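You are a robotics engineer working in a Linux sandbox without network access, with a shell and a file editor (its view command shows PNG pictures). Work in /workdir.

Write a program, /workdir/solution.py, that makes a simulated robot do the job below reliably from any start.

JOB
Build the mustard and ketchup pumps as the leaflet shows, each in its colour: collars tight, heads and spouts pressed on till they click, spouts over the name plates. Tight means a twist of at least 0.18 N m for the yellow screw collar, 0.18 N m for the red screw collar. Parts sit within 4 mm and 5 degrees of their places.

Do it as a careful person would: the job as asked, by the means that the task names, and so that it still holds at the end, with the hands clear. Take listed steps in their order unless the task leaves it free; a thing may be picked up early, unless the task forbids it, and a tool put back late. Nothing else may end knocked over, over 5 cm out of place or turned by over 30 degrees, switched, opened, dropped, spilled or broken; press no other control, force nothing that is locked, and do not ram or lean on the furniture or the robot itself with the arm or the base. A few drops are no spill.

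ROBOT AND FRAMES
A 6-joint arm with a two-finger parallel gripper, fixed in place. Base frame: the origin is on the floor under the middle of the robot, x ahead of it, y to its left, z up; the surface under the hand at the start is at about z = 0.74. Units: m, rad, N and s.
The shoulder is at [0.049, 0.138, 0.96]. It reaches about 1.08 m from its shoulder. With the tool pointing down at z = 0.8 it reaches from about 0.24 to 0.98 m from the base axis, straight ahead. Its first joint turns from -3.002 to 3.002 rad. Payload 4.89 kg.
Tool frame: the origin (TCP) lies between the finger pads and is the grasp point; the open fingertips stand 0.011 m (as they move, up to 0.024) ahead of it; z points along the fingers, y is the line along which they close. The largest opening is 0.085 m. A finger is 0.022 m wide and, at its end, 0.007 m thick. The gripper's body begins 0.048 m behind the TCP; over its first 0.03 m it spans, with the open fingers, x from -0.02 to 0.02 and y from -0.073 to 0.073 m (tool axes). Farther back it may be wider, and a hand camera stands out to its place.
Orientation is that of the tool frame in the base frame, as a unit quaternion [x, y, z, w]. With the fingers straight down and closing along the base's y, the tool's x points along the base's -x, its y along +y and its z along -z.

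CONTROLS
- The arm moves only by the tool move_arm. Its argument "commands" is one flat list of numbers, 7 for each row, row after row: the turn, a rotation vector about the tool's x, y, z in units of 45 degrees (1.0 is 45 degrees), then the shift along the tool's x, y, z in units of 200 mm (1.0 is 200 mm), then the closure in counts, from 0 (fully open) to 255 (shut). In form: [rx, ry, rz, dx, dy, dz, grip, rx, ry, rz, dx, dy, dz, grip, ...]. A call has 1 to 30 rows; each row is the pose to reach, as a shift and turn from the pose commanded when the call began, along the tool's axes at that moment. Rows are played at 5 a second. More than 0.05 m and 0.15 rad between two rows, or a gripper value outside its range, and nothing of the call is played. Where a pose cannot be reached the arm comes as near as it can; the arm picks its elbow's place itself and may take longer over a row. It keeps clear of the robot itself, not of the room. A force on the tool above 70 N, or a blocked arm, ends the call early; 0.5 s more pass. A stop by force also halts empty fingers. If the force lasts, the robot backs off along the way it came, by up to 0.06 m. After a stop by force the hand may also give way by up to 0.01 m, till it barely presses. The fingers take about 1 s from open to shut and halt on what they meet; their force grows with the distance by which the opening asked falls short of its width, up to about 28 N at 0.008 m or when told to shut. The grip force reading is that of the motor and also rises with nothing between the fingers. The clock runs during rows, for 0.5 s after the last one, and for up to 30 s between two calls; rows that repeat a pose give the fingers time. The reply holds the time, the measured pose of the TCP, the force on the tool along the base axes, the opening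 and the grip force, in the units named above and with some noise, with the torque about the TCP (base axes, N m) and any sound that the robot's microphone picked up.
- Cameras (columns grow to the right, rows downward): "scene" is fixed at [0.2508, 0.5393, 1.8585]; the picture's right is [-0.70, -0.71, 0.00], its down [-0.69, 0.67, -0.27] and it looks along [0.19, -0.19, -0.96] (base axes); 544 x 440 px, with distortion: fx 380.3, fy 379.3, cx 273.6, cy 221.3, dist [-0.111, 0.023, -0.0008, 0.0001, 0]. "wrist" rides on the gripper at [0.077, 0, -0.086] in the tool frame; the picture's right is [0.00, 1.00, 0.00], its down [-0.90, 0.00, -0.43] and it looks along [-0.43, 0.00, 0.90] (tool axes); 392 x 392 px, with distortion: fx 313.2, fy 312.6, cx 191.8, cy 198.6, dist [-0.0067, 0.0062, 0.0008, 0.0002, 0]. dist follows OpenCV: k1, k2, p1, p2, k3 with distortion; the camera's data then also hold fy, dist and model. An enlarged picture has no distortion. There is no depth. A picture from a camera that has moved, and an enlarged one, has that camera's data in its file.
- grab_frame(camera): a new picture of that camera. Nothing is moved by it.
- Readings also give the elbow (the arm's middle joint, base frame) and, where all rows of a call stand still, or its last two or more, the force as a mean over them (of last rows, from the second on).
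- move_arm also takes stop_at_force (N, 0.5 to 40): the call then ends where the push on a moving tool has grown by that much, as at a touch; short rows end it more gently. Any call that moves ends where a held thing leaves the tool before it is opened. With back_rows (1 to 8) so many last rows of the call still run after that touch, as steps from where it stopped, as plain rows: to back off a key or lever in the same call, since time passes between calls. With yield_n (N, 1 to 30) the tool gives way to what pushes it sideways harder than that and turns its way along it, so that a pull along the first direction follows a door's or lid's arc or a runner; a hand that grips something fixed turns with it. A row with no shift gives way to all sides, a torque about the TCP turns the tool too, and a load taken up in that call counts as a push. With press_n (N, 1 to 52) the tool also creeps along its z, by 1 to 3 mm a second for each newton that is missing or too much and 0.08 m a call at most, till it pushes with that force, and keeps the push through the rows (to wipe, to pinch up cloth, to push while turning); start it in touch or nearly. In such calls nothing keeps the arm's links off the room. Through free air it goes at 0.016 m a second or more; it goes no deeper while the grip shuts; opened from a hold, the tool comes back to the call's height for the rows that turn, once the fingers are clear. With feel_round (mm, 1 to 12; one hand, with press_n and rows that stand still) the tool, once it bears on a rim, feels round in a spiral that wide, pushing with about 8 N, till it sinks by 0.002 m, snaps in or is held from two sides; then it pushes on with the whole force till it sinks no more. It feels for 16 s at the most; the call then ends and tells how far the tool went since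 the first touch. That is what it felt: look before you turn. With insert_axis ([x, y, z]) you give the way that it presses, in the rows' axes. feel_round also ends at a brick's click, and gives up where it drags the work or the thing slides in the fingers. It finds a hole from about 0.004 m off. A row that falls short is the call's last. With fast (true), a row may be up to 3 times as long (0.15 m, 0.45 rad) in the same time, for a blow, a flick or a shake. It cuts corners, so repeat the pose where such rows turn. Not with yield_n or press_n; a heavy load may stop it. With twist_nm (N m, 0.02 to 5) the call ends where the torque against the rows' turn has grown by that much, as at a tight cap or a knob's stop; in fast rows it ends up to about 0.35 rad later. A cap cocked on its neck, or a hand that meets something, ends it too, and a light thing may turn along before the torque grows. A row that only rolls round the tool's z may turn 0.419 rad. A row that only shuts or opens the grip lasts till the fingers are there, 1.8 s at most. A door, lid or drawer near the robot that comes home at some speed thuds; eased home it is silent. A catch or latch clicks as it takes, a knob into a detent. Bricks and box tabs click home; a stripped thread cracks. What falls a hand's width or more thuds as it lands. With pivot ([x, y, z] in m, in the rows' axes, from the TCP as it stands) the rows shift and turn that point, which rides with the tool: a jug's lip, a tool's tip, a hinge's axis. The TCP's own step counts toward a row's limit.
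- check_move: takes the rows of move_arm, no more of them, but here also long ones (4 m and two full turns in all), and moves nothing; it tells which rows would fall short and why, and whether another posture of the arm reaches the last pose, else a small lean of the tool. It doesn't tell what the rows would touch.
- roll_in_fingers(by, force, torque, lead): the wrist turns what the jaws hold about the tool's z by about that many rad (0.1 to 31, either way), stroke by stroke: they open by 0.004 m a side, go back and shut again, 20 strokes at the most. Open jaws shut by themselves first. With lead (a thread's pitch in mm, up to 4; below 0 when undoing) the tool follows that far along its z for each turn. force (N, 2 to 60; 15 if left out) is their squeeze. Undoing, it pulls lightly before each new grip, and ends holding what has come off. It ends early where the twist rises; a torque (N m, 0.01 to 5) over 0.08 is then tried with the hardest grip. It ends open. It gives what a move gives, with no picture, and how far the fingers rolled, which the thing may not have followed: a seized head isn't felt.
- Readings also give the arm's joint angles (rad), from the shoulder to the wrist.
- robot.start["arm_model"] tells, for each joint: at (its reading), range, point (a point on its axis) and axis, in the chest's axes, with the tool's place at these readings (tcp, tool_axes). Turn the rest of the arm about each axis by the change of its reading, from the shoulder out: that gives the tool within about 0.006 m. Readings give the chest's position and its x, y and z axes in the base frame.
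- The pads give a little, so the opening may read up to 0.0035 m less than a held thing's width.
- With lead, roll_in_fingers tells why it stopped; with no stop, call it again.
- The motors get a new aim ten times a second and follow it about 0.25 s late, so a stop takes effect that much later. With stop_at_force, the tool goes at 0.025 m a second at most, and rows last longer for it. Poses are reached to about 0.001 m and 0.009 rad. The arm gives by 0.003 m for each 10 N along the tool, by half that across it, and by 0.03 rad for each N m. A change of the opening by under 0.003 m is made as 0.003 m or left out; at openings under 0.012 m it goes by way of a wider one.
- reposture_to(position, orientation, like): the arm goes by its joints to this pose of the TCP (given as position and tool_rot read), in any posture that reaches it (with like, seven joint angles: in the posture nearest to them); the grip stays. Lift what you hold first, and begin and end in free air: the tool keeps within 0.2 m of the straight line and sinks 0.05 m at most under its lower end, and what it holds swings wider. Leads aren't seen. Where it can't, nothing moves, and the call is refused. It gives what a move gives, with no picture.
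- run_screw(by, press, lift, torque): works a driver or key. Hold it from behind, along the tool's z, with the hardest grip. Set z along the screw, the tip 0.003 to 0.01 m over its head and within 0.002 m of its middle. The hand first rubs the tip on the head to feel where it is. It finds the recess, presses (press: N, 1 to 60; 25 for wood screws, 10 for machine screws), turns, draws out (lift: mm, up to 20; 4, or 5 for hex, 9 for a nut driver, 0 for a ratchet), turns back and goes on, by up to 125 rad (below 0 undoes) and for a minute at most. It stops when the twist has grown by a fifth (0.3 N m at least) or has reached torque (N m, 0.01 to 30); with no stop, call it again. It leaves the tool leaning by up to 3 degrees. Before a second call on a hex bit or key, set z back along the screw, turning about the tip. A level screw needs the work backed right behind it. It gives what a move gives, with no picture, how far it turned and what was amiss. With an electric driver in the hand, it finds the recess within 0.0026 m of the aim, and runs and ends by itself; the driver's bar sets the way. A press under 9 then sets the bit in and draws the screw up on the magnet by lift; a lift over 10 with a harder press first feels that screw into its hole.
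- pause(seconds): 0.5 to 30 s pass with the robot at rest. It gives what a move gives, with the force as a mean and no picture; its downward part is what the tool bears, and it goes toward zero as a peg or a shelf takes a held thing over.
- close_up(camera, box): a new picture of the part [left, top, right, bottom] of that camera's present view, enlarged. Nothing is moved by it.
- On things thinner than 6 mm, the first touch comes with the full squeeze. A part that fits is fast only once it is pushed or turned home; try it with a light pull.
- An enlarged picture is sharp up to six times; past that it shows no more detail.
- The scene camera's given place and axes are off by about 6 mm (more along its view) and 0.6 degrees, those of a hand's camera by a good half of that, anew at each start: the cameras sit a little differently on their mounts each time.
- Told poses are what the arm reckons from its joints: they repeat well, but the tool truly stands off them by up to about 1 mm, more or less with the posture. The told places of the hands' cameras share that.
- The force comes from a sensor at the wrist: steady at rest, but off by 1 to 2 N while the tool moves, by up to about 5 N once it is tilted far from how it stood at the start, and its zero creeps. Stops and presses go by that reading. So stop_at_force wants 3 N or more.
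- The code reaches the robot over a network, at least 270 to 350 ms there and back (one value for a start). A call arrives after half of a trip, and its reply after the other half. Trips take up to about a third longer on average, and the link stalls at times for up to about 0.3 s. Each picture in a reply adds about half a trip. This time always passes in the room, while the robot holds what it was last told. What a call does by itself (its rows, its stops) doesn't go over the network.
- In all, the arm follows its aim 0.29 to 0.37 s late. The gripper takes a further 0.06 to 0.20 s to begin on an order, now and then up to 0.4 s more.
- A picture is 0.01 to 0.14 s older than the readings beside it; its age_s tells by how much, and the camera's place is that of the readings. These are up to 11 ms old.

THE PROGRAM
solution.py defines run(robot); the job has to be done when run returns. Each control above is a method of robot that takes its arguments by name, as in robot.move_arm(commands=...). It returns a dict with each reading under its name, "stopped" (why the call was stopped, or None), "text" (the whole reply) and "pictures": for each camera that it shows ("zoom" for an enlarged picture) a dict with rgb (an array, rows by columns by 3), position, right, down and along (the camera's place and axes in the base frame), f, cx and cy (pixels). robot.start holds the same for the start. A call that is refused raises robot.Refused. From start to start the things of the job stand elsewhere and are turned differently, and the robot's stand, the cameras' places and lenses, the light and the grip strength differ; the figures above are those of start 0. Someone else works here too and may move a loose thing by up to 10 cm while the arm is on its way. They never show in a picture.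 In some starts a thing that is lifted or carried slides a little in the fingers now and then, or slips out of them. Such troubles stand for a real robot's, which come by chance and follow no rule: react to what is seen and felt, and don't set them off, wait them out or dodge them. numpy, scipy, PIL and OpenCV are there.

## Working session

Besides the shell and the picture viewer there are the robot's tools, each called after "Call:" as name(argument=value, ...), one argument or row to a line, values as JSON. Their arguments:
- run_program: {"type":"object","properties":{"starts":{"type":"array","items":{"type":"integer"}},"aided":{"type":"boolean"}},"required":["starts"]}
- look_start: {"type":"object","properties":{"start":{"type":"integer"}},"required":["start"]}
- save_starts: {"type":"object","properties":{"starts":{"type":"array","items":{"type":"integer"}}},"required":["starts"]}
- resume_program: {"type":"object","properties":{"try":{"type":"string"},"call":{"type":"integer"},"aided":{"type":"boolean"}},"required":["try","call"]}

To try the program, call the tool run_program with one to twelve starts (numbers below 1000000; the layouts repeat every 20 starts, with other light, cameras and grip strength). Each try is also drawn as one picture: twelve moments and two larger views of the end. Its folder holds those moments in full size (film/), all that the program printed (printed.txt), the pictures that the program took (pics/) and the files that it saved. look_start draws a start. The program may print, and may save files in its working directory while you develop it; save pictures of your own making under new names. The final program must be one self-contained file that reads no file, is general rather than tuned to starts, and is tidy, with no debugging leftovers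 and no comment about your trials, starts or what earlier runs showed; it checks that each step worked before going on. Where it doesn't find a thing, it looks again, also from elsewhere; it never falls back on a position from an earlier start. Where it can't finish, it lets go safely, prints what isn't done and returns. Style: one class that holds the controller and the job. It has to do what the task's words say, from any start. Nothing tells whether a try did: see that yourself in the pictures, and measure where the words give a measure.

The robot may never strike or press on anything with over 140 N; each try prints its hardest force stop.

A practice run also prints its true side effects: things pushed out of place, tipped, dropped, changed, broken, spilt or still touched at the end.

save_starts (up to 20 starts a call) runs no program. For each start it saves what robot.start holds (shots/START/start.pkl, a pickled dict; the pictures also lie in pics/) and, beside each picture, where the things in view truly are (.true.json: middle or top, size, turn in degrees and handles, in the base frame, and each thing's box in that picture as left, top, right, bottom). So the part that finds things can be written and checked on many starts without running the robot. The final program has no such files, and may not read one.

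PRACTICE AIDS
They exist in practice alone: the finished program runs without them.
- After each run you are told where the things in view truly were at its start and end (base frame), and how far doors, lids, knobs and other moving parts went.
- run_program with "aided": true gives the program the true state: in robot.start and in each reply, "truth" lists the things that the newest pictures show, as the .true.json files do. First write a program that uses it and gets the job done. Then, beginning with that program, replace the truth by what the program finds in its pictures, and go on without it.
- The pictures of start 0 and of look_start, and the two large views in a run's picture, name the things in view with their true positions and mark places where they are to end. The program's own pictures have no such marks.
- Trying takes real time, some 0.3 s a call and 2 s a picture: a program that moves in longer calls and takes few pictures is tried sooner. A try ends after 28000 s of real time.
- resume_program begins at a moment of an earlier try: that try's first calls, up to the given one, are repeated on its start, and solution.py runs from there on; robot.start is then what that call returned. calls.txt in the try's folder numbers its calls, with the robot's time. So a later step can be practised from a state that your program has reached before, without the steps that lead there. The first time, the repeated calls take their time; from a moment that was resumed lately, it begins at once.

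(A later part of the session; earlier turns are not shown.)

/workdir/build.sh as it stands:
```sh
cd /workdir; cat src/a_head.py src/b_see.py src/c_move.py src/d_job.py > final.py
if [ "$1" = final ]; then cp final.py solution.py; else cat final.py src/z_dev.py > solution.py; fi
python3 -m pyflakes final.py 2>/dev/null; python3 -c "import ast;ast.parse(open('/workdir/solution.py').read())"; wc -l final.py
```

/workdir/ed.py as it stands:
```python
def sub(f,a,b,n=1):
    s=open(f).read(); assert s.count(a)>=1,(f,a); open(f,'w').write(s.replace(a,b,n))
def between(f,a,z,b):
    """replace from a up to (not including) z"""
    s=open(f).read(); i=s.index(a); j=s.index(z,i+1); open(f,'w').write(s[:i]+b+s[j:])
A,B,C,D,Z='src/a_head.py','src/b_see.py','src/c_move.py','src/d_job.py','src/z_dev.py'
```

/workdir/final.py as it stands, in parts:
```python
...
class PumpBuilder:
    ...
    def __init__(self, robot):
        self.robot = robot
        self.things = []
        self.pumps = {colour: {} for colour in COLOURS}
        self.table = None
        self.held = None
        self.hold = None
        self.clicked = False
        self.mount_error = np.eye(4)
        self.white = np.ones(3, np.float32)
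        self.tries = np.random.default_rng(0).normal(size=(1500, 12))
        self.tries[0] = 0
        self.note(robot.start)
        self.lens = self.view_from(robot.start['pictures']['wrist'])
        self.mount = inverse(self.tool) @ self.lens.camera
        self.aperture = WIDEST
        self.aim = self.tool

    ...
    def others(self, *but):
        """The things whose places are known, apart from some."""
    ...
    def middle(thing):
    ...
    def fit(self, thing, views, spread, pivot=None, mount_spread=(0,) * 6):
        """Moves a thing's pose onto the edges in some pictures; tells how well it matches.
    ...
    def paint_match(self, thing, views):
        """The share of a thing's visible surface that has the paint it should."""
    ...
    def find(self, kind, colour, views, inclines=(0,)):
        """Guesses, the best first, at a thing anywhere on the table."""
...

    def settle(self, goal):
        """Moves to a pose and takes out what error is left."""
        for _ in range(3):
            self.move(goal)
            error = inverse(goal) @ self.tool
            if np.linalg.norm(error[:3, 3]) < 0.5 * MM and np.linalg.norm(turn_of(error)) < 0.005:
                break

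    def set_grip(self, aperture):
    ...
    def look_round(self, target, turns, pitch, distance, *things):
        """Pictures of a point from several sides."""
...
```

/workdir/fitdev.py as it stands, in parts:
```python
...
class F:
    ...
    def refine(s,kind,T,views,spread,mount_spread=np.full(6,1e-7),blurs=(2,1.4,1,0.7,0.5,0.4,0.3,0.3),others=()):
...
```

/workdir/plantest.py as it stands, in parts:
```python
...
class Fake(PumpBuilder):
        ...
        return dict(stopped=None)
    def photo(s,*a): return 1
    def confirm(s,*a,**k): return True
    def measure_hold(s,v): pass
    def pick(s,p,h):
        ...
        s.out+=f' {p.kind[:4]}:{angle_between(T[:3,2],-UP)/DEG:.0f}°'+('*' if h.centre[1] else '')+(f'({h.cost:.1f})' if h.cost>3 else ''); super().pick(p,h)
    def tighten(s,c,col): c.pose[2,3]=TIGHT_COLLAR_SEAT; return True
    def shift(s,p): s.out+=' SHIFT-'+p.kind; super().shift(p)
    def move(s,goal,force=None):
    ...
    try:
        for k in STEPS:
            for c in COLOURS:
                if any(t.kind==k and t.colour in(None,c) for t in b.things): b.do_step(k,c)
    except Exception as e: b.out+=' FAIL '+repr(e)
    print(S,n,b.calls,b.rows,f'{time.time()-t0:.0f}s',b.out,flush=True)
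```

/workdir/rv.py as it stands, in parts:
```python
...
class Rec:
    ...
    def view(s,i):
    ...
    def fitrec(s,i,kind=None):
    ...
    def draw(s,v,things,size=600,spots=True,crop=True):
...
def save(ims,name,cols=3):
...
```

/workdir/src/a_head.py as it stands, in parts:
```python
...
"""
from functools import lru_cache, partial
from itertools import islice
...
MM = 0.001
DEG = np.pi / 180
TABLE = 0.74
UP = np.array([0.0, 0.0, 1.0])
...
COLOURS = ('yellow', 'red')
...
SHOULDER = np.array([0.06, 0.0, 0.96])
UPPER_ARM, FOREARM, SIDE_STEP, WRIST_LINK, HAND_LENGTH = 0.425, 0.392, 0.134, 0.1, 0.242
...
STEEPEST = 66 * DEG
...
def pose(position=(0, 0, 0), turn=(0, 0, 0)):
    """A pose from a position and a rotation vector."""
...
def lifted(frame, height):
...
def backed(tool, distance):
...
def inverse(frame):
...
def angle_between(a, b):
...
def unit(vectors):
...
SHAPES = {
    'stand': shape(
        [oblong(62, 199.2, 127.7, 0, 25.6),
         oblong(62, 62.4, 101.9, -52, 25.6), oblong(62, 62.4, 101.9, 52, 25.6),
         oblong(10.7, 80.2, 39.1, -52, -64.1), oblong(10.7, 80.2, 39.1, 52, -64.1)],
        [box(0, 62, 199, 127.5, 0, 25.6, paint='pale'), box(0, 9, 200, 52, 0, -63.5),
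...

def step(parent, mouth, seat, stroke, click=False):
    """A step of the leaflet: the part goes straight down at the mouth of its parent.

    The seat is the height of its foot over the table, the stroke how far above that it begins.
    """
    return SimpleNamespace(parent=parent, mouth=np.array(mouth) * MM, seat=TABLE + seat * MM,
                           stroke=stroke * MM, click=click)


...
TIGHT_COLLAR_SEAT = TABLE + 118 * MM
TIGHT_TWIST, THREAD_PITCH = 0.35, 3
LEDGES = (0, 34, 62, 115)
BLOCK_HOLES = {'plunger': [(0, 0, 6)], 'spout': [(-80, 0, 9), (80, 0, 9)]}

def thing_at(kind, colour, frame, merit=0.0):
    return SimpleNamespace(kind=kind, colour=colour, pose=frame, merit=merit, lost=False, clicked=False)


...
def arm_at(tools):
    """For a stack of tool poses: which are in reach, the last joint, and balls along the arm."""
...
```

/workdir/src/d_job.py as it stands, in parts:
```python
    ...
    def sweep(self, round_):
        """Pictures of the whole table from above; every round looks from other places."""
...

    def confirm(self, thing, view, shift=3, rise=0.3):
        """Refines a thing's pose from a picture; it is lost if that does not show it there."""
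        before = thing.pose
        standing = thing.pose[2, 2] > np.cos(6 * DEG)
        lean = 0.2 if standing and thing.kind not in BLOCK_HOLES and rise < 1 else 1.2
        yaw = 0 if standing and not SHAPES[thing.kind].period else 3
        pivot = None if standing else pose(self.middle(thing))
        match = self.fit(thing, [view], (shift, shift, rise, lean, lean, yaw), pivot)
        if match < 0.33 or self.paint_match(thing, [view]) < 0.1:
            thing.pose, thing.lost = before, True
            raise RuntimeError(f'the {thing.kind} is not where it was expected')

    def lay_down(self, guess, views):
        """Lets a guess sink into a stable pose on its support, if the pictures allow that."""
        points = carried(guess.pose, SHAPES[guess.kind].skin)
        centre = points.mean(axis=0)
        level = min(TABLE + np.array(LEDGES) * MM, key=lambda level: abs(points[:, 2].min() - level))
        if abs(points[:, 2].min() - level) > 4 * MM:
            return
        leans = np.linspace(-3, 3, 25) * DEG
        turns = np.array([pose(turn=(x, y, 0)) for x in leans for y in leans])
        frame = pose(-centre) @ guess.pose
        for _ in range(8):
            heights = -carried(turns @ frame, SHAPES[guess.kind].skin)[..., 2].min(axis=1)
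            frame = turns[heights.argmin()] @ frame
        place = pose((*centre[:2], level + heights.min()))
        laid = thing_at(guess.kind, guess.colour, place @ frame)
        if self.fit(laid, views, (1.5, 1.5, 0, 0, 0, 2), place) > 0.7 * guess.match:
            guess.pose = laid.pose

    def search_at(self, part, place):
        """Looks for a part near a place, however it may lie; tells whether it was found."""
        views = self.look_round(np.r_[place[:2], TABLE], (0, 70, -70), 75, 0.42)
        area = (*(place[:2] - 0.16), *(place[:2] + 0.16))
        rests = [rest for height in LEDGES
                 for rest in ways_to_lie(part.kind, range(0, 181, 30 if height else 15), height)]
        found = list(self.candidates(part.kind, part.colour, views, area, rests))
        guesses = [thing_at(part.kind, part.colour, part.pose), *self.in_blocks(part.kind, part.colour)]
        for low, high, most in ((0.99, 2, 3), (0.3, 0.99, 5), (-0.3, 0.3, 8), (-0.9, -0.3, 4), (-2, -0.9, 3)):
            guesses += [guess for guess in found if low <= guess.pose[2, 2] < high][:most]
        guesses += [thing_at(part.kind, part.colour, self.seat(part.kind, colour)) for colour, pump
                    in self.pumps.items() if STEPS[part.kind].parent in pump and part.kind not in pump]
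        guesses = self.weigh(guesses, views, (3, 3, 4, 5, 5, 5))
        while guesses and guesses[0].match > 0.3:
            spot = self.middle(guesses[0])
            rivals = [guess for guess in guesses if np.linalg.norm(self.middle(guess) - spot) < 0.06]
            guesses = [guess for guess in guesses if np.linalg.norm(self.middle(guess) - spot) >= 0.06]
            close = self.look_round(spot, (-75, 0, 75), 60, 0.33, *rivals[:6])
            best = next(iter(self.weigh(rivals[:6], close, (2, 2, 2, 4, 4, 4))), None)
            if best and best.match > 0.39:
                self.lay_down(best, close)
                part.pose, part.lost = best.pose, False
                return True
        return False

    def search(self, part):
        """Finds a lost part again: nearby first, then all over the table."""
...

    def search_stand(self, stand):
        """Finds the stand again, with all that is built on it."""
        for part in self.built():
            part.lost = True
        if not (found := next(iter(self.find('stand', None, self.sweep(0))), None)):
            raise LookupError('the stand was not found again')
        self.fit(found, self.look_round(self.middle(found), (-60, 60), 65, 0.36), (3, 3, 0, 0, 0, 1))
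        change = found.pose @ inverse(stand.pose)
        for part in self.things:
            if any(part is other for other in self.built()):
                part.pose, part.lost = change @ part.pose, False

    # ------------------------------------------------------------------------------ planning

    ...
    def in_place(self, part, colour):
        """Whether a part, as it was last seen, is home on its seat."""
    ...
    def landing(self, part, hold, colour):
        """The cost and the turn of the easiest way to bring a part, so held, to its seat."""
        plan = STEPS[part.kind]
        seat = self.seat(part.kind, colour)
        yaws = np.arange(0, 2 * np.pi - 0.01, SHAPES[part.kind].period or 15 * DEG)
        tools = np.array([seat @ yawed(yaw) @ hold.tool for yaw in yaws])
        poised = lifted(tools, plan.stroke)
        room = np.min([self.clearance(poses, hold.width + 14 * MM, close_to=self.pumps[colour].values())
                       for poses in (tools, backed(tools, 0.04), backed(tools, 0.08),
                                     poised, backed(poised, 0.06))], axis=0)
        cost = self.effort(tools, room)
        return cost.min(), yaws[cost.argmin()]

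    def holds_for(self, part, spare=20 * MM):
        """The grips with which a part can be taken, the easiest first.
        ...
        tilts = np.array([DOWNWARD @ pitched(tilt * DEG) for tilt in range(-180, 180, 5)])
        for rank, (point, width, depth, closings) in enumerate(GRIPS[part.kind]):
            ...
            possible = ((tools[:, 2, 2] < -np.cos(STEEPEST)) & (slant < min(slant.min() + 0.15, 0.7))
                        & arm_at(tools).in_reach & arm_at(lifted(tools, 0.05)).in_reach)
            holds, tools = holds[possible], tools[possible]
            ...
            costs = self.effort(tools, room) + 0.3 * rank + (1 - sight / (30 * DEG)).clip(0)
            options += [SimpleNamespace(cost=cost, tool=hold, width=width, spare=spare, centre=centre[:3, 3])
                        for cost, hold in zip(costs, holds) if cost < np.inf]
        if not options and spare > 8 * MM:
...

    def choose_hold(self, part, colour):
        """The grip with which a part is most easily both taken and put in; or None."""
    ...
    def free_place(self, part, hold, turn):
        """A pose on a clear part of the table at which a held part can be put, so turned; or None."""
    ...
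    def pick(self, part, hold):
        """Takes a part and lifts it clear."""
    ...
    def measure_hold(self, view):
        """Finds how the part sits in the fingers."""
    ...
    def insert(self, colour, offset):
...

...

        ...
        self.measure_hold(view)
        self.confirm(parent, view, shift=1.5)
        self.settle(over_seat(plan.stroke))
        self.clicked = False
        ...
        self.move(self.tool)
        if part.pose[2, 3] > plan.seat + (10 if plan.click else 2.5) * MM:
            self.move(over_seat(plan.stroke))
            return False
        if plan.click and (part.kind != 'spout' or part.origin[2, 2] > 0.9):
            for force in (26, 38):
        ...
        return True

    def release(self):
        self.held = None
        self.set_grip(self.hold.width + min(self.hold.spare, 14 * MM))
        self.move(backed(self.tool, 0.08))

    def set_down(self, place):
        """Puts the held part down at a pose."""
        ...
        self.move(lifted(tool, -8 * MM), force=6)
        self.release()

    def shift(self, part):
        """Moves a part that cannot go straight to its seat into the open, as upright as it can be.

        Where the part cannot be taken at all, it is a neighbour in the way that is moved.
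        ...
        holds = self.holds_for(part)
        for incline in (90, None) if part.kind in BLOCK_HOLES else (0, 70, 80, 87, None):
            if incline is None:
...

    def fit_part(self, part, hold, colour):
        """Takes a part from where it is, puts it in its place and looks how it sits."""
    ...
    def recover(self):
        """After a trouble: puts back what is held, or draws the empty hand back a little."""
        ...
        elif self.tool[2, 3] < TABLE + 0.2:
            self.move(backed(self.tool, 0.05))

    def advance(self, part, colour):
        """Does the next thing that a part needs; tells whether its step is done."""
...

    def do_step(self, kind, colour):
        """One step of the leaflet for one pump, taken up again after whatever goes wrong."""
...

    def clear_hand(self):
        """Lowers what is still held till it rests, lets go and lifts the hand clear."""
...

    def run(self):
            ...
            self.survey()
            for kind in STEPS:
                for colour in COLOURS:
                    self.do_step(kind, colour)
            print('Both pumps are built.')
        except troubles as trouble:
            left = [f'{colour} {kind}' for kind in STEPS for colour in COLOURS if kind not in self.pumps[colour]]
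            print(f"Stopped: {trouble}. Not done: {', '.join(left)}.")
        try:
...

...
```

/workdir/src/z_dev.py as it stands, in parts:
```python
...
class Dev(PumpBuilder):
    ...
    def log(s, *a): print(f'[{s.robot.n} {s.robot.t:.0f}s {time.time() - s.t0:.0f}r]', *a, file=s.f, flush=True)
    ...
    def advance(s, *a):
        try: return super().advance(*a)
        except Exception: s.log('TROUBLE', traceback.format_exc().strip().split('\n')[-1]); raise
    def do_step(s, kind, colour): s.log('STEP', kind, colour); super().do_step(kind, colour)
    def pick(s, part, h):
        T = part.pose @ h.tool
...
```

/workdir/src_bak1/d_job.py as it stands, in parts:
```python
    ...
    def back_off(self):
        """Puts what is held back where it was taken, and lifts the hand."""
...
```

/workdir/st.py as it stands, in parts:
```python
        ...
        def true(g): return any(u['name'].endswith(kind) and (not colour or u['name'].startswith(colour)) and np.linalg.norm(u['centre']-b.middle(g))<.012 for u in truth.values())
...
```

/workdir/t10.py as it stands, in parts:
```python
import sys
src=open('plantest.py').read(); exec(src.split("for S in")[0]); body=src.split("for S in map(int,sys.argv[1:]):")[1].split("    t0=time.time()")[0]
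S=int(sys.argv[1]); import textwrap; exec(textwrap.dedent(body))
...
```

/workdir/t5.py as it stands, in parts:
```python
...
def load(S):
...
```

```bash
cd /workdir && awk '/STEP barrel/,0' runs/027_start12/log.txt | cut -c1-210 | head -24; echo; awk '/STEP barrel/,0' runs/027_start14/log.txt | cut -c1-210 | head -24; echo;  awk '/STEP plunger/,0' runs/027_start11/log.txt | cut -c1-210 | head -10
```

```text
[218 523s 841r] STEP barrel yellow
[218 523s 844r]  hold cost 1.10 centre [  0.    0.  113.5] tilt 28 roll 0.41 at [0.512, 0.63, 0.773]
[224 540s 857r]   fit barrel v53 m=0.90 paint=0.85  d [-0.52 -0.06 -0.03] [-0.48  1.81  0.15] truth_err [ 0.46  1.32 -0.14] yaw -0.0 tilt 89.5/88 
[227 546s 862r]   fit barrel v54 m=0.77 paint=0.79  d [0.84 0.05 0.02] [ 0.03 -0.12  0.1 ] truth_err [ 1.3   1.37 -0.12] yaw -0.0 tilt 89.3/88 
[233 557s 879r]   fit barrel v55 m=0.71 paint=0.41 hand d [0.64 0.58 0.45] [-0.01 -0.54  0.15] truth_err [0.52 1.48 0.73] yaw -0.0 tilt 0.3/1 
[233 557s 879r]   fit plate v55 m=0.72 paint=0.54  d [-0.06  0.33 -0.02] [-0.    0.    0.31] truth_err [ 1.79  1.62 -0.55] yaw -0.2 tilt 0.9/0 
[237 568s 893r]    reply move_arm stopped: stopped in row 25: the force on the tool changed by as much  heard: None F [-0.2, 0.0, -2.1] p [0.6499, 0.2516, 0.8866] w 0.0315 
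[239 571s 900r]  insert False [0 0] dz 117.4 w 31.5
[242 574s 908r]   fit barrel v56 m=0.79 paint=0.46 hand d [-0.1   0.38 -0.29] [ 0.01 -0.13 -0.18] truth_err [1.08 0.73 1.01] yaw 0.0 tilt 0.2/1 
[242 574s 908r]   fit plate v56 m=0.96 paint=0.70  d [-0.48  0.35 -0.04] [0.   0.01 0.19] truth_err [ 0.32  1.97 -0.6 ] yaw 0.0 tilt 0.9/0 
[245 584s 928r]    reply move_arm stopped: stopped in row 25: the force on the tool changed by as much  heard: None F [-0.6, 0.1, -2.5] p [0.6498, 0.2514, 0.8867] w 0.0315 
[247 587s 932r]  insert False [0 0] dz 117.9 w 31.5
[250 590s 937r]   fit barrel v57 m=0.81 paint=0.48 hand d [ 0.15 -0.08 -0.09] [ 0.02  0.07 -0.29] truth_err [1.16 1.3  0.03] yaw 0.0 tilt 0.2/1 
[250 590s 937r]   fit plate v57 m=0.79 paint=0.61  d [ 0.09  0.29 -0.01] [-0.    0.    0.08] truth_err [ 1.4   1.26 -0.61] yaw 0.1 tilt 0.9/0 
[254 601s 948r]    reply move_arm stopped: stopped in row 25: the force on the tool changed by as much  heard: None F [-1.1, 0.1, -2.4] p [0.6501, 0.2521, 0.8868] w 0.0315 
[256 604s 953r]  insert False [1.2 0. ] dz 117.5 w 31.5
[259 607s 957r]   fit barrel v58 m=0.81 paint=0.40 hand d [-0.2   0.33 -0.21] [-0.02 -0.16  0.3 ] truth_err [0.47 1.28 0.92] yaw -0.0 tilt 0.3/1 
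[259 607s 957r]   fit plate v58 m=0.92 paint=0.67  d [0.24 0.2  0.02] [-0.   -0.01  0.33] truth_err [-0.36  1.47 -0.58] yaw 0.4 tilt 0.9/0 
[263 618s 968r]    reply move_arm stopped: stopped in row 25: the force on the tool changed by as much  heard: None F [-1.1, -0.5, -2.3] p [0.6499, 0.2538, 0.8874] w 0.0315 
[265 621s 972r]  insert False [0.  1.2] dz 118.0 w 31.5
[268 624s 976r]   fit barrel v59 m=0.83 paint=0.47 hand d [ 0.15 -0.16  0.16] [ 0.01 -0.12 -0.14] truth_err [0.72 0.9  0.8 ] yaw -0.0 tilt 0.2/1 
[268 624s 977r]   fit plate v59 m=0.97 paint=0.71  d [-0.16  0.59 -0.01] [ 0.    0.   -0.34] truth_err [ 0.49  1.06 -0.6 ] yaw 0.1 tilt 0.9/0 
[272 635s 991r]    reply move_arm stopped: stopped in row 25: the force on the tool changed by as much  heard: None F [0.2, 0.4, -1.3] p [0.6496, 0.2529, 0.8866] w 0.0315 
[274 638s 996r]  insert False [-1.2  0. ] dz 117.8 w 31.5

[174 418s 678r] STEP barrel yellow
[174 418s 679r]  hold cost 1.07 centre [  0.    0.  113.5] tilt 28 roll -0.23 at [0.485, 0.583, 0.773]
[180 433s 693r]   fit barrel v45 m=0.62 paint=0.63  d [-0.68  0.45 -0.02] [-1.44  0.83  0.34] truth_err [-0.92 -0.28 -0.1 ] yaw 0.0 tilt 89.2/88 
[183 438s 697r]   fit barrel v46 m=0.59 paint=0.64  d [0.75 0.18 0.  ] [ 0.02 -0.01 -0.11] truth_err [-0.17 -0.1  -0.1 ] yaw 0.0 tilt 89.2/88 
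[189 450s 717r]   fit barrel v47 m=0.65 paint=0.44 hand d [-1.12 -0.62 -0.66] [ 0.05 -0.09 -0.63] truth_err [-1.18 -0.3   0.23] yaw -0.0 tilt 0.5/2 
[189 450s 718r]   fit plate v47 m=0.84 paint=0.80  d [-2.   -0.42 -0.12] [-0.    0.01 -0.24] truth_err [-1.37 -0.51 -1.11] yaw -0.5 tilt 1.1/0 
[193 460s 737r]    reply move_arm stopped: stopped in row 25: the force on the tool changed by as much  heard: None F [0.4, 1.7, 0.3] p [0.5466, 0.1643, 0.8852] w 0.032 
[195 463s 744r]  insert False [0 0] dz 118.4 w 32.0
[198 466s 752r]   fit barrel v48 m=0.65 paint=0.90 hand d [ 0.07 -0.12  0.29] [-0.02 -0.88  0.23] truth_err [-0.67 -0.32  0.28] yaw -0.0 tilt 1.0/2 
[198 466s 752r]   fit plate v48 m=0.41 paint=0.04  d [-0.64 -0.01 -0.04] [ 0.    0.01 -1.74] truth_err [  50.    -11.52 -145.15] yaw -1.2 tilt 1.1/0 
[198 466s 752r] TROUBLE RuntimeError: the plate is not where it was expected
[198 466s 752r]  set_down [0.42 0.48 0.75]
[201 475s 771r]    reply move_arm stopped: stopped in row 3: the force on the tool changed by as much a heard: None F [0.5, 1.4, -1.0] p [0.488, 0.5842, 0.8252] w 0.0323 
[245 543s 835r]  detect stand None 12 [0.25] 0.25/0.00 at [592, 222, 771] inc 0 truth_err [-0.41 -0.29  0.  ] yaw -0.1 tilt 0.0/0
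[251 558s 849r]   fit stand v61 m=0.76 paint=0.87  d [ 0.14 -0.    0.  ] [ 0.    0.   -0.03] truth_err [-0.27 -0.29  0.  ] yaw -0.2 tilt 0.0/0 
[251 558s 851r]  hold cost 0.89 centre [  0.    0.  113.5] tilt 25 roll -0.24 at [0.488, 0.583, 0.826]
[257 572s 862r]   fit barrel v63 m=0.23 paint=0.42  d [ 1.03 -7.06  0.01] [ 0.16 -0.1  -2.08] truth_err [-21.23   4.47  45.33] yaw 0.0 tilt 89.3/78 
[257 572s 862r] TROUBLE RuntimeError: the barrel is not where it was expected
[268 590s 908r]  weigh 22 barrel v64 133.75/0.49 at [478, 515, 768] inc 85; 121.80/0.51 at [480, 518, 762] inc 77; 91.41/0.38 at [428, 515, 766] inc 78; 87.94/0.38 at [431, 532, 769] inc 77 truth_err [-1.9  -2.
[277 631s 943r]  weigh 6 barrel v67 154.88/0.52 at [479, 518, 763] inc 79; 3.11/0.21 at [432, 532, 770] inc 78; -1.34/0.20 at [453, 523, 798] inc 147; -2.48/0.19 at [427, 510, 757] inc 96 truth_err [-0.89 -0.41
[277 631s 944r]   fit barrel v67 m=0.27 paint=0.40  d [2.7  2.81 0.  ] [-0.    0.   -0.86] truth_err [ 1.3   2.11 -9.1 ] yaw 0.0 tilt 87.6/78 
[277 631s 944r] NOTE search_at barrel [0.46 0.53 0.81] True 0.25/0.00 at [479, 518, 763] inc 79 truth_err [-0.89 -0.41 -0.44] yaw 0.0 tilt 78.7/78
[277 631s 946r]  hold cost 1.48 centre [  0.    0.  113.5] tilt 34 roll -0.50 at [0.488, 0.58, 0.789]
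[283 646s 954r]   fit barrel v70 m=0.54 paint=0.74  d [ 0.21  1.57 -0.06] [ 1.65 -0.23  0.06] truth_err [-0.68  1.17 -0.5 ] yaw -0.0 tilt 77.0/78 

[238 547s 891r] STEP plunger red
[238 547s 892r]  hold cost 2.26 centre [  0.   0. 130.] tilt 25 roll -0.11 at [0.72, -0.333, 0.773]
[244 563s 906r]   fit plunger v58 m=0.57 paint=0.80  d [-0.17 -0.68  0.06] [0.37 0.67 0.02] truth_err [-1.4   0.89 -0.85] yaw -0.0 tilt 90.8/90 
[247 568s 912r]   fit plunger v59 m=0.56 paint=0.68  d [ 0.59 -0.15  0.06] [-0.29 -0.54 -0.12] truth_err [-0.82  0.74 -0.79] yaw 0.0 tilt 90.2/90 
[254 581s 931r]   fit plunger v60 m=0.69 paint=0.89 hand d [-0.33  0.58 -1.35] [ 0.    0.18 -0.07] truth_err [-1.1   0.18 -1.35] yaw 0.0 tilt 0.3/1 
[254 581s 931r]   fit barrel v60 m=0.00 paint=0.35  d [ 0.  0. -0.] [ 0.  0. -0.] truth_err [-0.23  1.21  0.04] yaw -0.0 tilt 0.2/0 
[254 581s 931r] TROUBLE RuntimeError: the barrel is not where it was expected
[254 581s 931r]  set_down [ 0.6  -0.26  0.75]
[258 593s 941r]    reply move_arm stopped: stopped in row 11: the force on the tool changed by as much  heard: None F [0.6, -1.6, 1.0] p [0.7195, -0.3333, 0.7689] w 0.0095 
[301 655s 987r]  detect stand None 12 [0.21] 0.21/0.00 at [727, 160, 771] inc 0 truth_err [-1.35  1.59  0.  ] yaw 0.1 tilt 0.0/0
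```

```bash
cd /workdir && grep -E "out of reach" runs/027_start12/log.txt | head -3 | cut -c1-600; tail -32 runs/027_start12/calls.txt | cut -c1-260 | head -20; ls runs/027_start12 runs/027_start12/film | head -40
```

```text
[323 735s 1228r]    reply move_arm stopped:  heard: None F [-0.1, -0.2, -0.6] p [0.5493, 0.6394, 0.8346] w 0.0465 ['out of reach, approached as far as the arm can: row 2 (row 2: joint 3 at its end (1 is at the shoulder); short by 0.006 m and 0.0 rad)']
[324 736s 1230r]    reply move_arm stopped:  heard: None F [0.4, 0.1, -0.3] p [0.5504, 0.6383, 0.8387] w 0.0465 ['out of reach, approached as far as the arm can: row 1 (row 1: joint 3 at its end (1 is at the shoulder); short by 0.022 m and 0.0 rad)']
[325 737s 1232r]    reply move_arm stopped:  heard: None F [0.2, 0.4, -0.7] p [0.5517, 0.6381, 0.842] w 0.0465 ['out of reach, approached as far as the arm can: row 1 (row 1: joint 3 at its end (1 is at the shoulder); short by 0.022 m and 0.0 rad)']
299 687.0 s move_arm
300 688.8 s move_arm
301 690.2 s pause
302 690.5 s close_up
303 692.5 s move_arm
304 693.8 s move_arm
305 695.0 s move_arm
306 701.0 s move_arm
307 702.2 s move_arm
308 704.0 s move_arm
309 705.6 s move_arm
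310 707.0 s pause
311 707.3 s close_up
312 709.3 s move_arm
313 710.5 s move_arm
314 711.8 s move_arm
315 717.9 s move_arm
316 719.1 s move_arm
317 720.9 s move_arm
318 722.5 s move_arm
runs/027_start12:
calls.txt
film
film.png
log.txt
pics
printed.txt
rec.pkl
solution.py

runs/027_start12/film:
00_0s.png
01_26s.png
02_45s.png
03_89s.png
04_147s.png
05_193s.png
06_252s.png
07_318s.png
08_417s.png
09_539s.png
10_635s.png
11_745s.png
```

```bash
cd /workdir && cat > t23.py <<'E'
from rv import *
ims=[]
R=Rec('027_start14')
for i in (47,48):
    r,t=R.fitrec(i,'plate'); v=R.view(i); ims.append(R.draw(v,[t],500,crop=False))
R=Rec('027_start11')
r,t=R.fitrec(60,'barrel'); v=R.view(60); ims.append(R.draw(v,[t],500,crop=False))
for i in (146,147,148): ims.append(cv2.resize(R.view(i).rgb,(500,500)))
save(ims,'a')
E
python3 t23.py
```

```text
(no output)
```

View /workdir/v/a.png

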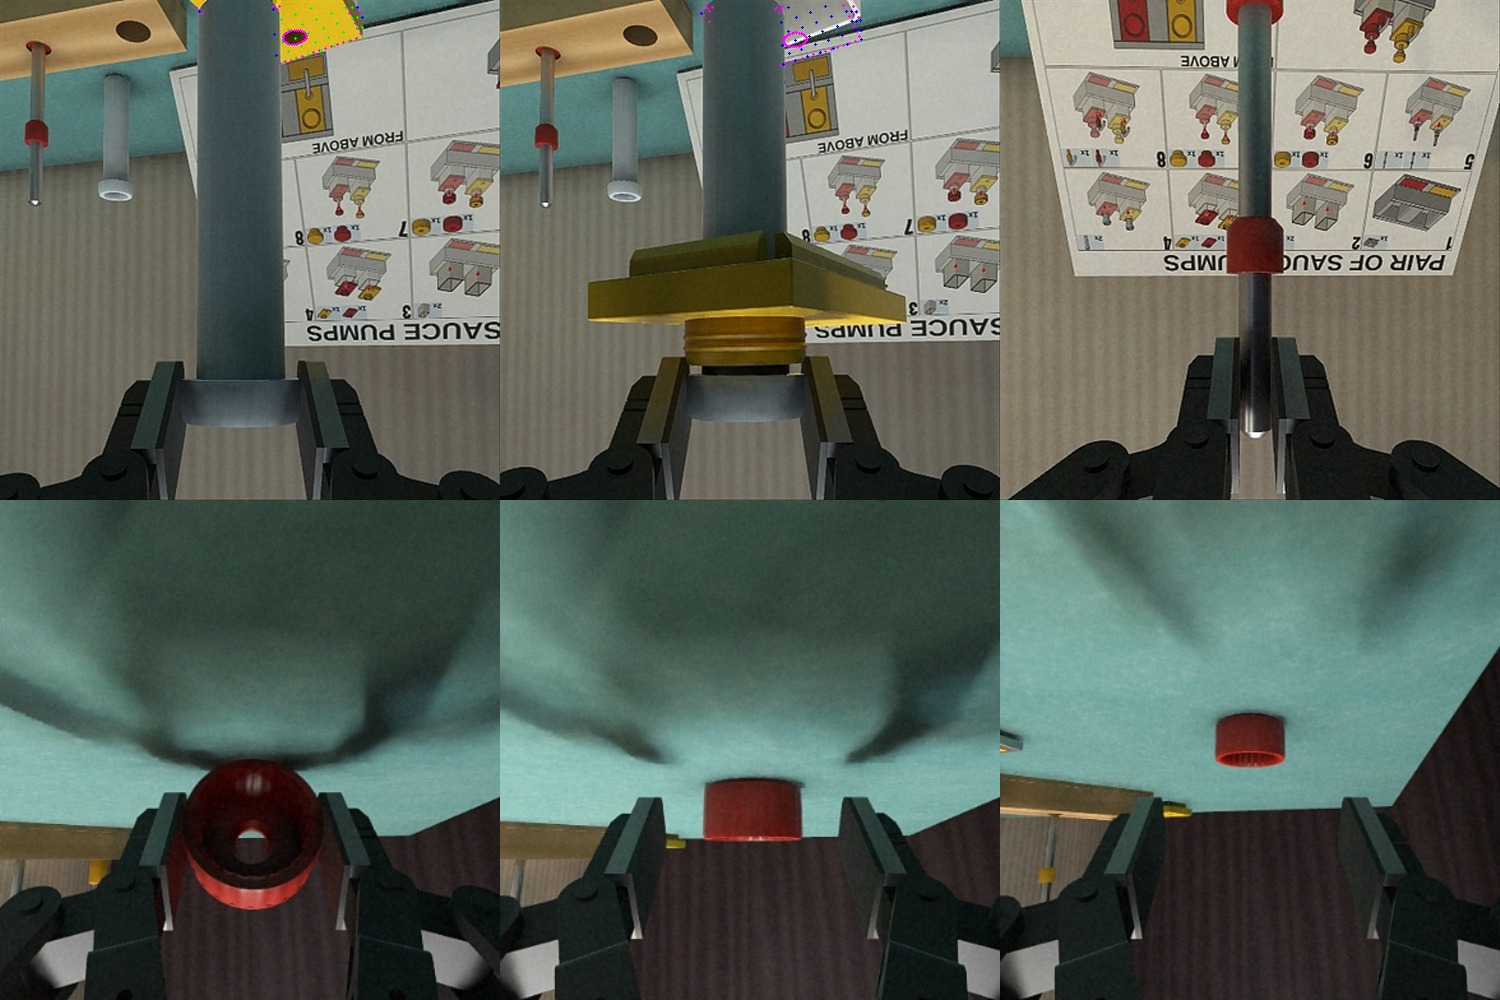

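```bash
cd /workdir && cat > t24.py <<'E'
from rv import *
R=Rec('027_start12')
p=R.R['pics'][54]; T=p['tool']; print(T)
def bend(tools):
    x_axis, y_axis, z_axis, position = np.moveaxis(tools[:, :3], -1, 0)
    wrist = position - HAND_LENGTH * z_axis - SHOULDER
    span = np.hypot(wrist[:, 0], wrist[:, 1]).clip(SIDE_STEP)
    heading = np.arctan2(wrist[:, 1], wrist[:, 0]) - np.arcsin(SIDE_STEP / span)
    ahead = np.c_[np.cos(heading), np.sin(heading), 0 * heading]
    left = np.cross(UP, ahead); link = unit(np.cross(z_axis, left))
    fore_end = wrist - SIDE_STEP * left - WRIST_LINK * link
    out, height = np.sum(fore_end * ahead, axis=1), fore_end[:, 2]
    return np.hypot(out,height)
P=np.array([backed(T,d) for d in np.arange(0,.12,.01)]); print(P[:,:3,3]*1000, bend(P)*1000, arm_at(P).in_reach)
for pos in ([0.5493, 0.6394, 0.8346],[0.5562, 0.6358, 0.855]):
    Q=T.copy(); Q[:3,3]=pos; print(bend(Q[None])*1000)
E
python3 t24.py; awk '/set_down/{n++} n==2' runs/027_start12/log.txt | cut -c1-200 | head -5
python3 - <<'E'
import pickle
for s in (20,21,33):
    R=pickle.load(open(f'/workdir/runs/024_start{s}/rec.pkl','rb'))
    import numpy as np
    last={}
    for r in R['rec']:
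        T=r['after']; last[(r['kind'],r['colour'])]=np.degrees(np.arctan2(T[1,0],T[0,0])).round(1)
    print(s,{k:v for k,v in last.items() if k[0] in('stand','well','plate','spout')})
E
ls runs/024_start20; cat runs/024_start20/printed.txt | tail -30
```

```text
[[-0.84 -0.26 -0.47  0.51]
 [-0.23  0.97 -0.12  0.63]
 [ 0.49  0.   -0.87  0.77]
 [ 0.    0.    0.    1.  ]]
[[511.4  631.2  770.8 ]
 [516.12 632.43 779.53]
 [520.84 633.65 788.26]
 [525.56 634.88 796.99]
 [530.29 636.1  805.72]
 [535.01 637.33 814.45]
 [539.73 638.55 823.18]
 [544.45 639.78 831.91]
 [549.17 641.01 840.64]
 [553.89 642.23 849.37]
 [558.62 643.46 858.1 ]
 [563.34 644.68 866.82]] [773.05 777.91 782.87 787.93 793.08 798.33 803.66 809.08 814.59 820.19 825.86 831.62] [ True  True  True  True  True  True  True  True False False False False]
[812.51]
[818.11]
[317 721s 1200r]  set_down [0.39 0.6  0.75]
[321 732s 1223r]    reply move_arm stopped: stopped in row 11: the force on the tool changed by as much  heard: None F [0.8, 0.0, 0.7] p [0.5136, 0.6297, 0.7707] w 0.0315 
[323 735s 1228r]    reply move_arm stopped:  heard: None F [-0.1, -0.2, -0.6] p [0.5493, 0.6394, 0.8346] w 0.0465 ['out of reach, approached as far as the arm can: row 2 (row 2: joint 3 at its end (1 
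[324 736s 1230r]    reply move_arm stopped:  heard: None F [0.4, 0.1, -0.3] p [0.5504, 0.6383, 0.8387] w 0.0465 ['out of reach, approached as far as the arm can: row 1 (row 1: joint 3 at its end (1 is
[325 737s 1232r]    reply move_arm stopped:  heard: None F [0.2, 0.4, -0.7] p [0.5517, 0.6381, 0.842] w 0.0465 ['out of reach, approached as far as the arm can: row 1 (row 1: joint 3 at its end (1 is 
20 {('stand', None): np.float64(-177.7), ('well', None): np.float64(-177.9), ('plate', 'yellow'): np.float64(-178.0), ('plate', 'red'): np.float64(-177.3), ('spout', 'yellow'): np.float64(-178.6), ('spout', 'red'): np.float64(179.2)}
21 {('stand', None): np.float64(-0.5), ('well', None): np.float64(179.6), ('plate', 'yellow'): np.float64(-0.6), ('plate', 'red'): np.float64(0.8), ('spout', 'yellow'): np.float64(-0.1), ('spout', 'red'): np.float64(0.5)}
33 {('stand', None): np.float64(178.1), ('well', None): np.float64(-1.9), ('plate', 'yellow'): np.float64(178.8), ('plate', 'red'): np.float64(178.2), ('spout', 'yellow'): np.float64(177.1), ('spout', 'red'): np.float64(178.3)}
calls.txt
film
film.png
log.txt
pics
printed.txt
rec.pkl
solution.py
Both pumps are built.
```

```bash
cd /workdir && rm -rf src_bak3 && cp -r src src_bak3 && cat > e7.py <<'E'
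from ed import *
between(A,"def step(parent","TIGHT_COLLAR_SEAT",'''def step(parent, mouth, seat, stroke, slack, click=False):
    """A step of the leaflet: the part goes straight down at the mouth of its parent.

    The seat is the height of its foot over the table, the stroke how far above that it begins,
    and the slack how far above that it is sure to be in.
    """
    return SimpleNamespace(parent=parent, mouth=np.array(mouth) * MM, seat=TABLE + seat * MM,
                           stroke=stroke * MM, slack=slack * MM, click=click)


STEPS = {
    'well': step('stand', (52, 25.6, 62), 10, 62, 12),
    'plate': step('well', (0, 0, 95), 97, 18, 2.5),
    'barrel': step('plate', (0, 20, 30), 19, 118, 20),
    'plunger': step('barrel', (0, 0, 119), 23, 125, 12),
    'collar': step('plunger', (0, 0, 152), 124.5, 60, 5),
    'head': step('plunger', (0, 0, 152), 163, 22, 10, click=True),
    'spout': step('plate', (0, -32, 18), 91, 34, 10, click=True),
}
''')
sub(A,"BLOCK_HOLES = {","""SHIFT_INCLINES = {'head': (0, 70, 80, 87), 'plunger': (90,), 'spout': (90,)}
BLOCK_HOLES = {""")
sub(A,"""    return SimpleNamespace(kind=kind, colour=colour, pose=frame, merit=merit, lost=False, clicked=False)""",
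"""    return SimpleNamespace(kind=kind, colour=colour, pose=frame, merit=merit,
                           lost=False, searched=False, clicked=False)""")
sub(B,"        self.table = None\n","        self.chosen = {}\n        self.table = None\n")
sub(C,"    def settle(self, goal):",'''    def back_off(self, distance):
        """Draws the hand back along its fingers, as far as the arm reaches."""
        poses = np.array([backed(self.tool, way) for way in np.linspace(distance, 0, 9)])
        self.move(poses[np.argmax(arm_at(poses).in_reach)])

    def settle(self, goal):''')
between(D,"    def confirm(self","    def lay_down",'''    def refine(self, thing, view, shift, rise):
        """Refines a thing's pose if a picture shows it there; tells whether it does."""
        before = thing.pose
        standing = thing.pose[2, 2] > np.cos(6 * DEG)
        lean = 0.2 if standing and thing.kind not in BLOCK_HOLES and rise < 1 else 1.2
        yaw = 0 if standing and not SHAPES[thing.kind].period else 3
        pivot = None if standing else pose(self.middle(thing))
        match = self.fit(thing, [view], (shift, shift, rise, lean, lean, yaw), pivot)
        there = match > 0.33 and self.paint_match(thing, [view]) > 0.1
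        if not there:
            thing.pose = before
        return there

    def confirm(self, thing, view, shift=3, rise=0.3, strict=True):
        """Refines a thing's pose; if the picture does not show it there, it counts as lost.

        Unless strict, that is not so for a thing that is out of sight or was searched for before.
        """
        if not self.refine(thing, view, shift, rise) and (strict or thing.seen > 15 and not thing.searched):
            thing.lost = True
            raise RuntimeError(f'the {thing.kind} is not where it was expected')

''')
sub(D,"part.pose, part.lost = best.pose, False","part.pose, part.lost, part.searched = best.pose, False, True")
between(D,"    def search_stand(","    # ------------------------------------------------------------------------------ planning",'''    def search_stand(self):
        """Finds the stand again, and takes off the list of what is built a part that has left it."""
        built = [thing for thing in self.things if any(thing is part for part in self.built())]
        doubted = [(colour, part) for colour, pump in self.pumps.items()
                   for part in pump.values() if part.lost and part.kind != 'stand']
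        for thing in built:
            thing.lost = True
        if not (found := next(iter(self.find('stand', None, self.sweep(0))), None)):
            raise LookupError('the stand was not found again')
        self.fit(found, self.look_round(self.middle(found), (-60, 60), 65, 0.36), (3, 3, 0, 0, 0, 1))
        change = found.pose @ inverse(built[0].pose)
        for thing in built:
            thing.pose, thing.lost = change @ thing.pose, False
        for colour, part in doubted:
            part.lost = True
            self.search(part)
            if not self.in_place(part, colour):
                del self.pumps[colour][part.kind]

''')
sub(D,"""        yaws = np.arange(0, 2 * np.pi - 0.01, SHAPES[part.kind].period or 15 * DEG)
""","""        yaws = np.arange(0, 2 * np.pi - 0.01, SHAPES[part.kind].period or 15 * DEG)
        if hold.for_now:
            yaws = np.arange(-90, 91, 15) * DEG
""")
sub(D,"& arm_at(tools).in_reach & arm_at(lifted(tools, 0.05)).in_reach)","& arm_at(backed(tools, 0.11)).in_reach & arm_at(lifted(tools, 0.05)).in_reach)")
sub(D,"""            options += [SimpleNamespace(cost=cost, tool=hold, width=width, spare=spare, centre=centre[:3, 3])
""","""            options += [SimpleNamespace(cost=cost, tool=hold, width=width, spare=spare, centre=centre[:3, 3],
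                                        for_now=part.kind == 'spout' and part.pose[2, 2] < 0.9)
""")
sub(D,"        self.confirm(parent, view, shift=1.5)\n","        self.confirm(parent, view, shift=1.5, strict=False)\n")
sub(D,"plan.seat + (10 if plan.click else 2.5) * MM:","plan.seat + plan.slack:")
sub(D,"if plan.click and (part.kind != 'spout' or part.origin[2, 2] > 0.9):","if plan.click and not self.hold.for_now:")
sub(D,"""        self.set_grip(self.hold.width + min(self.hold.spare, 14 * MM))
        self.move(backed(self.tool, 0.08))""","""        self.set_grip(self.hold.width + min(self.hold.spare, 14 * MM))
        self.back_off(0.08)""")
sub(D,"for incline in (90, None) if part.kind in BLOCK_HOLES else (0, 70, 80, 87, None):","for incline in (*SHIFT_INCLINES.get(part.kind, (0, 90)), None):")
sub(D,"""        self.release()
        self.confirm(part, self.photo(part), shift=0.8, rise=2.5)
""","""        self.release()
        if not STEPS[part.kind].click:
            part.pose[2, 3] = min(part.pose[2, 3], STEPS[part.kind].seat + 1 * MM)
        self.confirm(part, self.photo(part), shift=0.8, rise=2.5)
""")
sub(D,"        self.move(backed(self.tool, 0.08))\n        collar.pose","        self.back_off(0.08)\n        collar.pose")
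sub(D,"            self.move(backed(self.tool, 0.05))\n\n    def advance","            self.back_off(0.05)\n\n    def advance")
between(D,"    def advance(","    def clear_hand",'''    def advance(self, kind, colour):
        """Does the next thing that a step needs, and notes the step as done when it is."""
        if any(thing.lost for thing in self.built()):
            self.search_stand()
            return
        for thing in self.things:
            if thing.lost:
                self.search(thing)
        if (kind, colour) not in self.chosen:
            loose = [thing for thing in self.others(*self.chosen.values())
                     if thing.kind == kind and thing.colour in (None, colour)]
            self.chosen[kind, colour] = max(loose, key=lambda thing: thing.pose[1, 3])
        part = self.chosen[kind, colour]
        if not self.in_place(part, colour):
            if hold := self.choose_hold(part, colour):
                self.fit_part(part, hold, colour)
            else:
                self.shift(part)
        if self.in_place(part, colour) and (kind != 'collar' or self.tighten(part, colour)):
            self.pumps[colour][kind] = part

    def steps_left(self):
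        return [(kind, colour) for kind in STEPS for colour in COLOURS if kind not in self.pumps[colour]]

    def build(self):
        """Works through the leaflet, taking a step up again after whatever goes wrong."""
        rounds, troubled = Counter(), False
        while left := self.steps_left():
            kind, colour = left[0]
            rounds[kind, colour] += 1
            if rounds[kind, colour] > MOST_ROUNDS:
                raise RuntimeError(f'the {colour} {kind} could not be fitted')
            try:
                if troubled:
                    self.recover()
                troubled = False
                self.advance(kind, colour)
            except (RuntimeError, self.robot.Refused) as trouble:
                print(f'{colour} {kind}: {trouble}')
                troubled = True

''')
sub(D,"""            for kind in STEPS:
                for colour in COLOURS:
                    self.do_step(kind, colour)
""","            self.build()\n")
sub(D,"""            left = [f'{colour} {kind}' for kind in STEPS for colour in COLOURS if kind not in self.pumps[colour]]
            print(f"Stopped: {trouble}. Not done: {', '.join(left)}.")""","""            left = ', '.join(f'{colour} {kind}' for kind, colour in self.steps_left())
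            print(f'Stopped: {trouble}. Not done: {left}.')""")
sub(A,"from functools","from collections import Counter\nfrom functools")
sub(A,"TIGHT_TWIST, THREAD_PITCH = 0.35, 3\n","TIGHT_TWIST, THREAD_PITCH = 0.35, 3\nMOST_ROUNDS = 10\n")
sub(Z,"""        try: return super().advance(*a)
""","""        s.log('STEP', *a)
        try: return super().advance(*a)
""")
sub(Z,"    def do_step(s, kind, colour): s.log('STEP', kind, colour); super().do_step(kind, colour)\n","")
sub('plantest.py',"""        for k in STEPS:
            for c in COLOURS:
                if any(t.kind==k and t.colour in(None,c) for t in b.things): b.do_step(k,c)
""","        b.build()\n")
sub('plantest.py',"    def photo(s,*a): return 1\n","    def photo(s,*a): return 1\n    def steps_left(s): return [(k,c) for k,c in super().steps_left() if any(t.kind==k and t.colour in(None,c) for t in s.things)]\n")
E
python3 e7.py && sh build.sh && (python3 plantest.py 0 2 4 6 8 10 12 14 16 18 > p1.txt 2>&1 & python3 plantest.py 1 3 5 7 9 11 13 15 17 19 > p2.txt 2>&1; wait; cat p1.txt p2.txt | cut -c1-230)
```

```text
1393 final.py
Still running in the background as job /tmp/bash_jobs.1000/4f3333649d80 (pid 6091).
```

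```bash
cd /workdir && cat > ex11.py <<'E'
class Ex(Dev):
    """practice experiment: lays each part down in an awkward way first"""
    def lay(s, part, incline, ok=lambda h: True):
        holds = [h for h in s.holds_for(part) if ok(h)]
        options = [(hold, pose(turn=angle * DEG * hold.tool[:3, 1])) for hold in holds for angle in {incline, -incline} if abs(hold.tool[2, 1]) < 0.5]
        options = [(hold.cost + (tilt / (30 * DEG)) ** 2, hold, turn) for hold, turn in options if (tilt := angle_between((turn @ hold.tool)[:3, 2], -UP)) < STEEPEST]
        for _, hold, turn in sorted(options, key=lambda option: option[0])[:60]:
            if (place := s.free_place(part, hold, turn)) is not None:
                s.log('NOTE lay', part.kind, incline); s.pick(part, hold); s.measure_hold(s.photo(part)); s.set_down(place); part.lost = True; s.search(part); return
        s.log('NOTE cannot lay')
    def steps_left(s): return [(k, c) for k, c in super().steps_left() if c == s.only]
    def advance(s, kind, colour):
        if (kind, colour) not in s.chosen:
            for t in s.things:
                if t.lost: s.search(t)
            part = s.chosen[kind, colour] = max([t for t in s.others(*s.built()) if t.kind == kind and t.colour in (None, colour)], key=lambda t: t.pose[1, 3])
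            if kind == 'well': s.lay(part, 75, lambda h: h.width < .005)
            if kind in ('barrel', 'plunger', 'spout'): s.lay(part, 50)
            if kind in ('collar', 'plate'):
                s.lay(part, 90)
                if part.pose[2, 2] > -.9: s.lay(part, 170)
        super().advance(kind, colour)
def run(robot):
    d = Ex(robot); d.only = COLOURS[int(robot.start['pictures']['scene']['rgb'].sum()) % 2]
    try: d.run()
    except Exception: d.log(traceback.format_exc()); print(traceback.format_exc()[-600:])
    finally: d.log('END'); pickle.dump(dict(pics=d.pics, rec=d.rec), open('rec.pkl', 'wb'))
E
sleep 100; cat p1.txt p2.txt | cut -c1-230
```

```text
0 12 193 977 49s  well:0° well:0° plat:0° plat:0° barr:0° barr:0° plun:0° plun:0° coll:10° coll:0° head:0° spou:5° spou:5°
2 12 219 1084 51s  well:0° well:10° plat:0° plat:0° barr:0° barr:0° plun:0° plun:0° coll:5° coll:0° head:0° head:0° spou:5° spou:5°
4 12 212 997 60s  well:0° well:0° plat:5° plat:0°*(3.5) barr:10° barr:0° plun:0° plun:0° coll:0° coll:0° head:0° head:0° spou:5° spou:5°
6 12 191 935 45s  well:0° well:0° plat:10° plat:0° barr:0° barr:0° plun:0° plun:0° coll:0° coll:0° head:0° spou:10° spou:0°
8 12 224 1112 47s  well:0° well:0° SHIFT-plate plat:30°*(4.3) plat:0° plat:0° barr:0° barr:5° plun:10° plun:0° coll:0° coll:0° head:0° head:0° spou:15° spou:5°
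10 12 211 1047 60s  well:0° well:0° plat:0° plat:5° barr:0° barr:0° plun:0° plun:0° coll:0° coll:0° head:0° head:0° spou:5° spou:5°
12 12 217 1033 47s  well:0° well:0° plat:5° plat:0° barr:15° barr:0° plun:5° plun:0° coll:0° coll:0° head:5° head:0° spou:10° spou:5°
14 12 219 1086 52s  well:0° well:0° plat:0° plat:0°*(3.5) barr:0° barr:0° plun:0° plun:0° coll:0° coll:0° head:5° head:0° spou:5° spou:5°
16 12 209 1019 43s  well:0° well:0° plat:0° plat:0° barr:15° barr:0° plun:0° plun:0° coll:0° coll:0° head:0° head:0° spou:5° spou:5°
18 12 210 989 48s  well:0° well:0° plat:0° plat:0° barr:0° barr:0° plun:0° plun:0° coll:5° coll:0° head:10° head:0° spou:5° spou:5°
yellow barrel: the barrel cannot be reached
yellow barrel: the barrel cannot be reached
yellow barrel: the barrel cannot be reached
yellow barrel: the barrel cannot be reached
yellow barrel: the barrel cannot be reached
yellow barrel: the barrel cannot be reached
yellow barrel: the barrel cannot be reached
yellow barrel: the barrel cannot be reached
yellow barrel: the barrel cannot be reached
yellow barrel: the barrel cannot be reached
1 12 75 331 358s  well:0° well:0° plat:0° plat:0° SHIFT-barrel SHIFT-barrel SHIFT-barrel SHIFT-barrel SHIFT-barrel SHIFT-barrel SHIFT-barrel SHIFT-barrel SHIFT-barrel SHIFT-barrel FAIL RuntimeError('the yellow barrel could not be 
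3 12 212 1063 47s  well:0° well:0° plat:0° plat:0° barr:15° barr:0° plun:0° plun:0° coll:0° coll:0° head:0° head:0° spou:5° spou:5°
5 12 195 942 52s  well:0° well:0° plat:0° plat:5° barr:0° barr:0° plun:0° plun:0° coll:0° head:0° head:0° spou:5° spou:5°
7 12 204 970 37s  well:0° well:0° plat:0° plat:0°*(3.5) barr:5° barr:0° plun:10° plun:5° coll:0° coll:0° head:0° head:15° spou:15° spou:5°
9 12 195 880 36s  well:0° well:0° plat:10° plat:0° barr:0° barr:5° plun:5° plun:0° coll:0° coll:0° head:10° spou:5° spou:5°
11 12 215 953 42s  well:0° well:0° plat:0° plat:0° barr:0° barr:0° plun:0° plun:0° coll:30° coll:0° head:0° head:0° spou:5° spou:5°
13 12 213 1055 42s  well:0° well:0° plat:0° plat:0° barr:0° barr:0° plun:10° plun:0° coll:0° coll:0° head:0° head:0° spou:10° spou:5°
15 12 209 1015 60s  well:0° well:0° plat:0° plat:0°* barr:0° barr:0° plun:0° plun:0° coll:0° coll:0° head:0° head:0° spou:5° spou:5°
```

```bash
cd /workdir && tail -2 p2.txt | cut -c1-200; cat > t25.py <<'E'
import sys
sys.argv=['x']
exec(open('plantest.py').read())
S=1
d=pickle.load(open(f'shots/{S}/start.pkl','rb')); b=Fake(SimpleNamespace(start=d,Refused=KeyError)); th={}
for c in ('scene','wrist'):
    for t in json.load(open(f'shots/{S}/pics/000_{c}.true.json'))['things']: th[(t['name'],tuple(t['centre']))]=t
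for t in th.values(): print(t['name'],t['centre'],t['yaw'])
E
python3 t25.py; ls runs | grep -E "start(1|21|101)$"
```

```text
13 12 213 1055 42s  well:0° well:0° plat:0° plat:0° barr:0° barr:0° plun:10° plun:0° coll:0° coll:0° head:0° head:0° spou:10° spou:5°
15 12 209 1015 60s  well:0° well:0° plat:0° plat:0°* barr:0° barr:0° plun:0° plun:0° coll:0° coll:0° head:0° head:0° spou:5° spou:5°
pump stand [0.608, 0.219, 0.771] 0.0
sauce well [0.58, 0.471, 0.787] -171.0
yellow pump plate [0.445, 0.497, 0.755] 7.0
pump barrel [0.897, 0.414, 0.799] 104.0
yellow plunger [0.717, 0.5, 0.822] -122.0
sauce well [0.558, 0.056, 0.787] 92.0
red pump plate [0.636, -0.25, 0.755] 4.0
pump barrel [0.416, -0.045, 0.799] -76.0
red plunger [0.68, -0.018, 0.822] -76.0
yellow screw collar [0.775, 0.671, 0.752] 23.0
yellow pump head [0.62, 0.702, 0.753] 128.0
yellow spout [0.739, 0.58, 0.788] -122.0
red screw collar [0.554, -0.178, 0.752] 8.0
red pump head [0.745, -0.204, 0.753] 16.0
red spout [0.676, -0.101, 0.788] -76.0
drying block [0.68, -0.018, 0.757] -76.0
012_start101
015_start1
018_start1
019_start1
020_start1
024_start21
```

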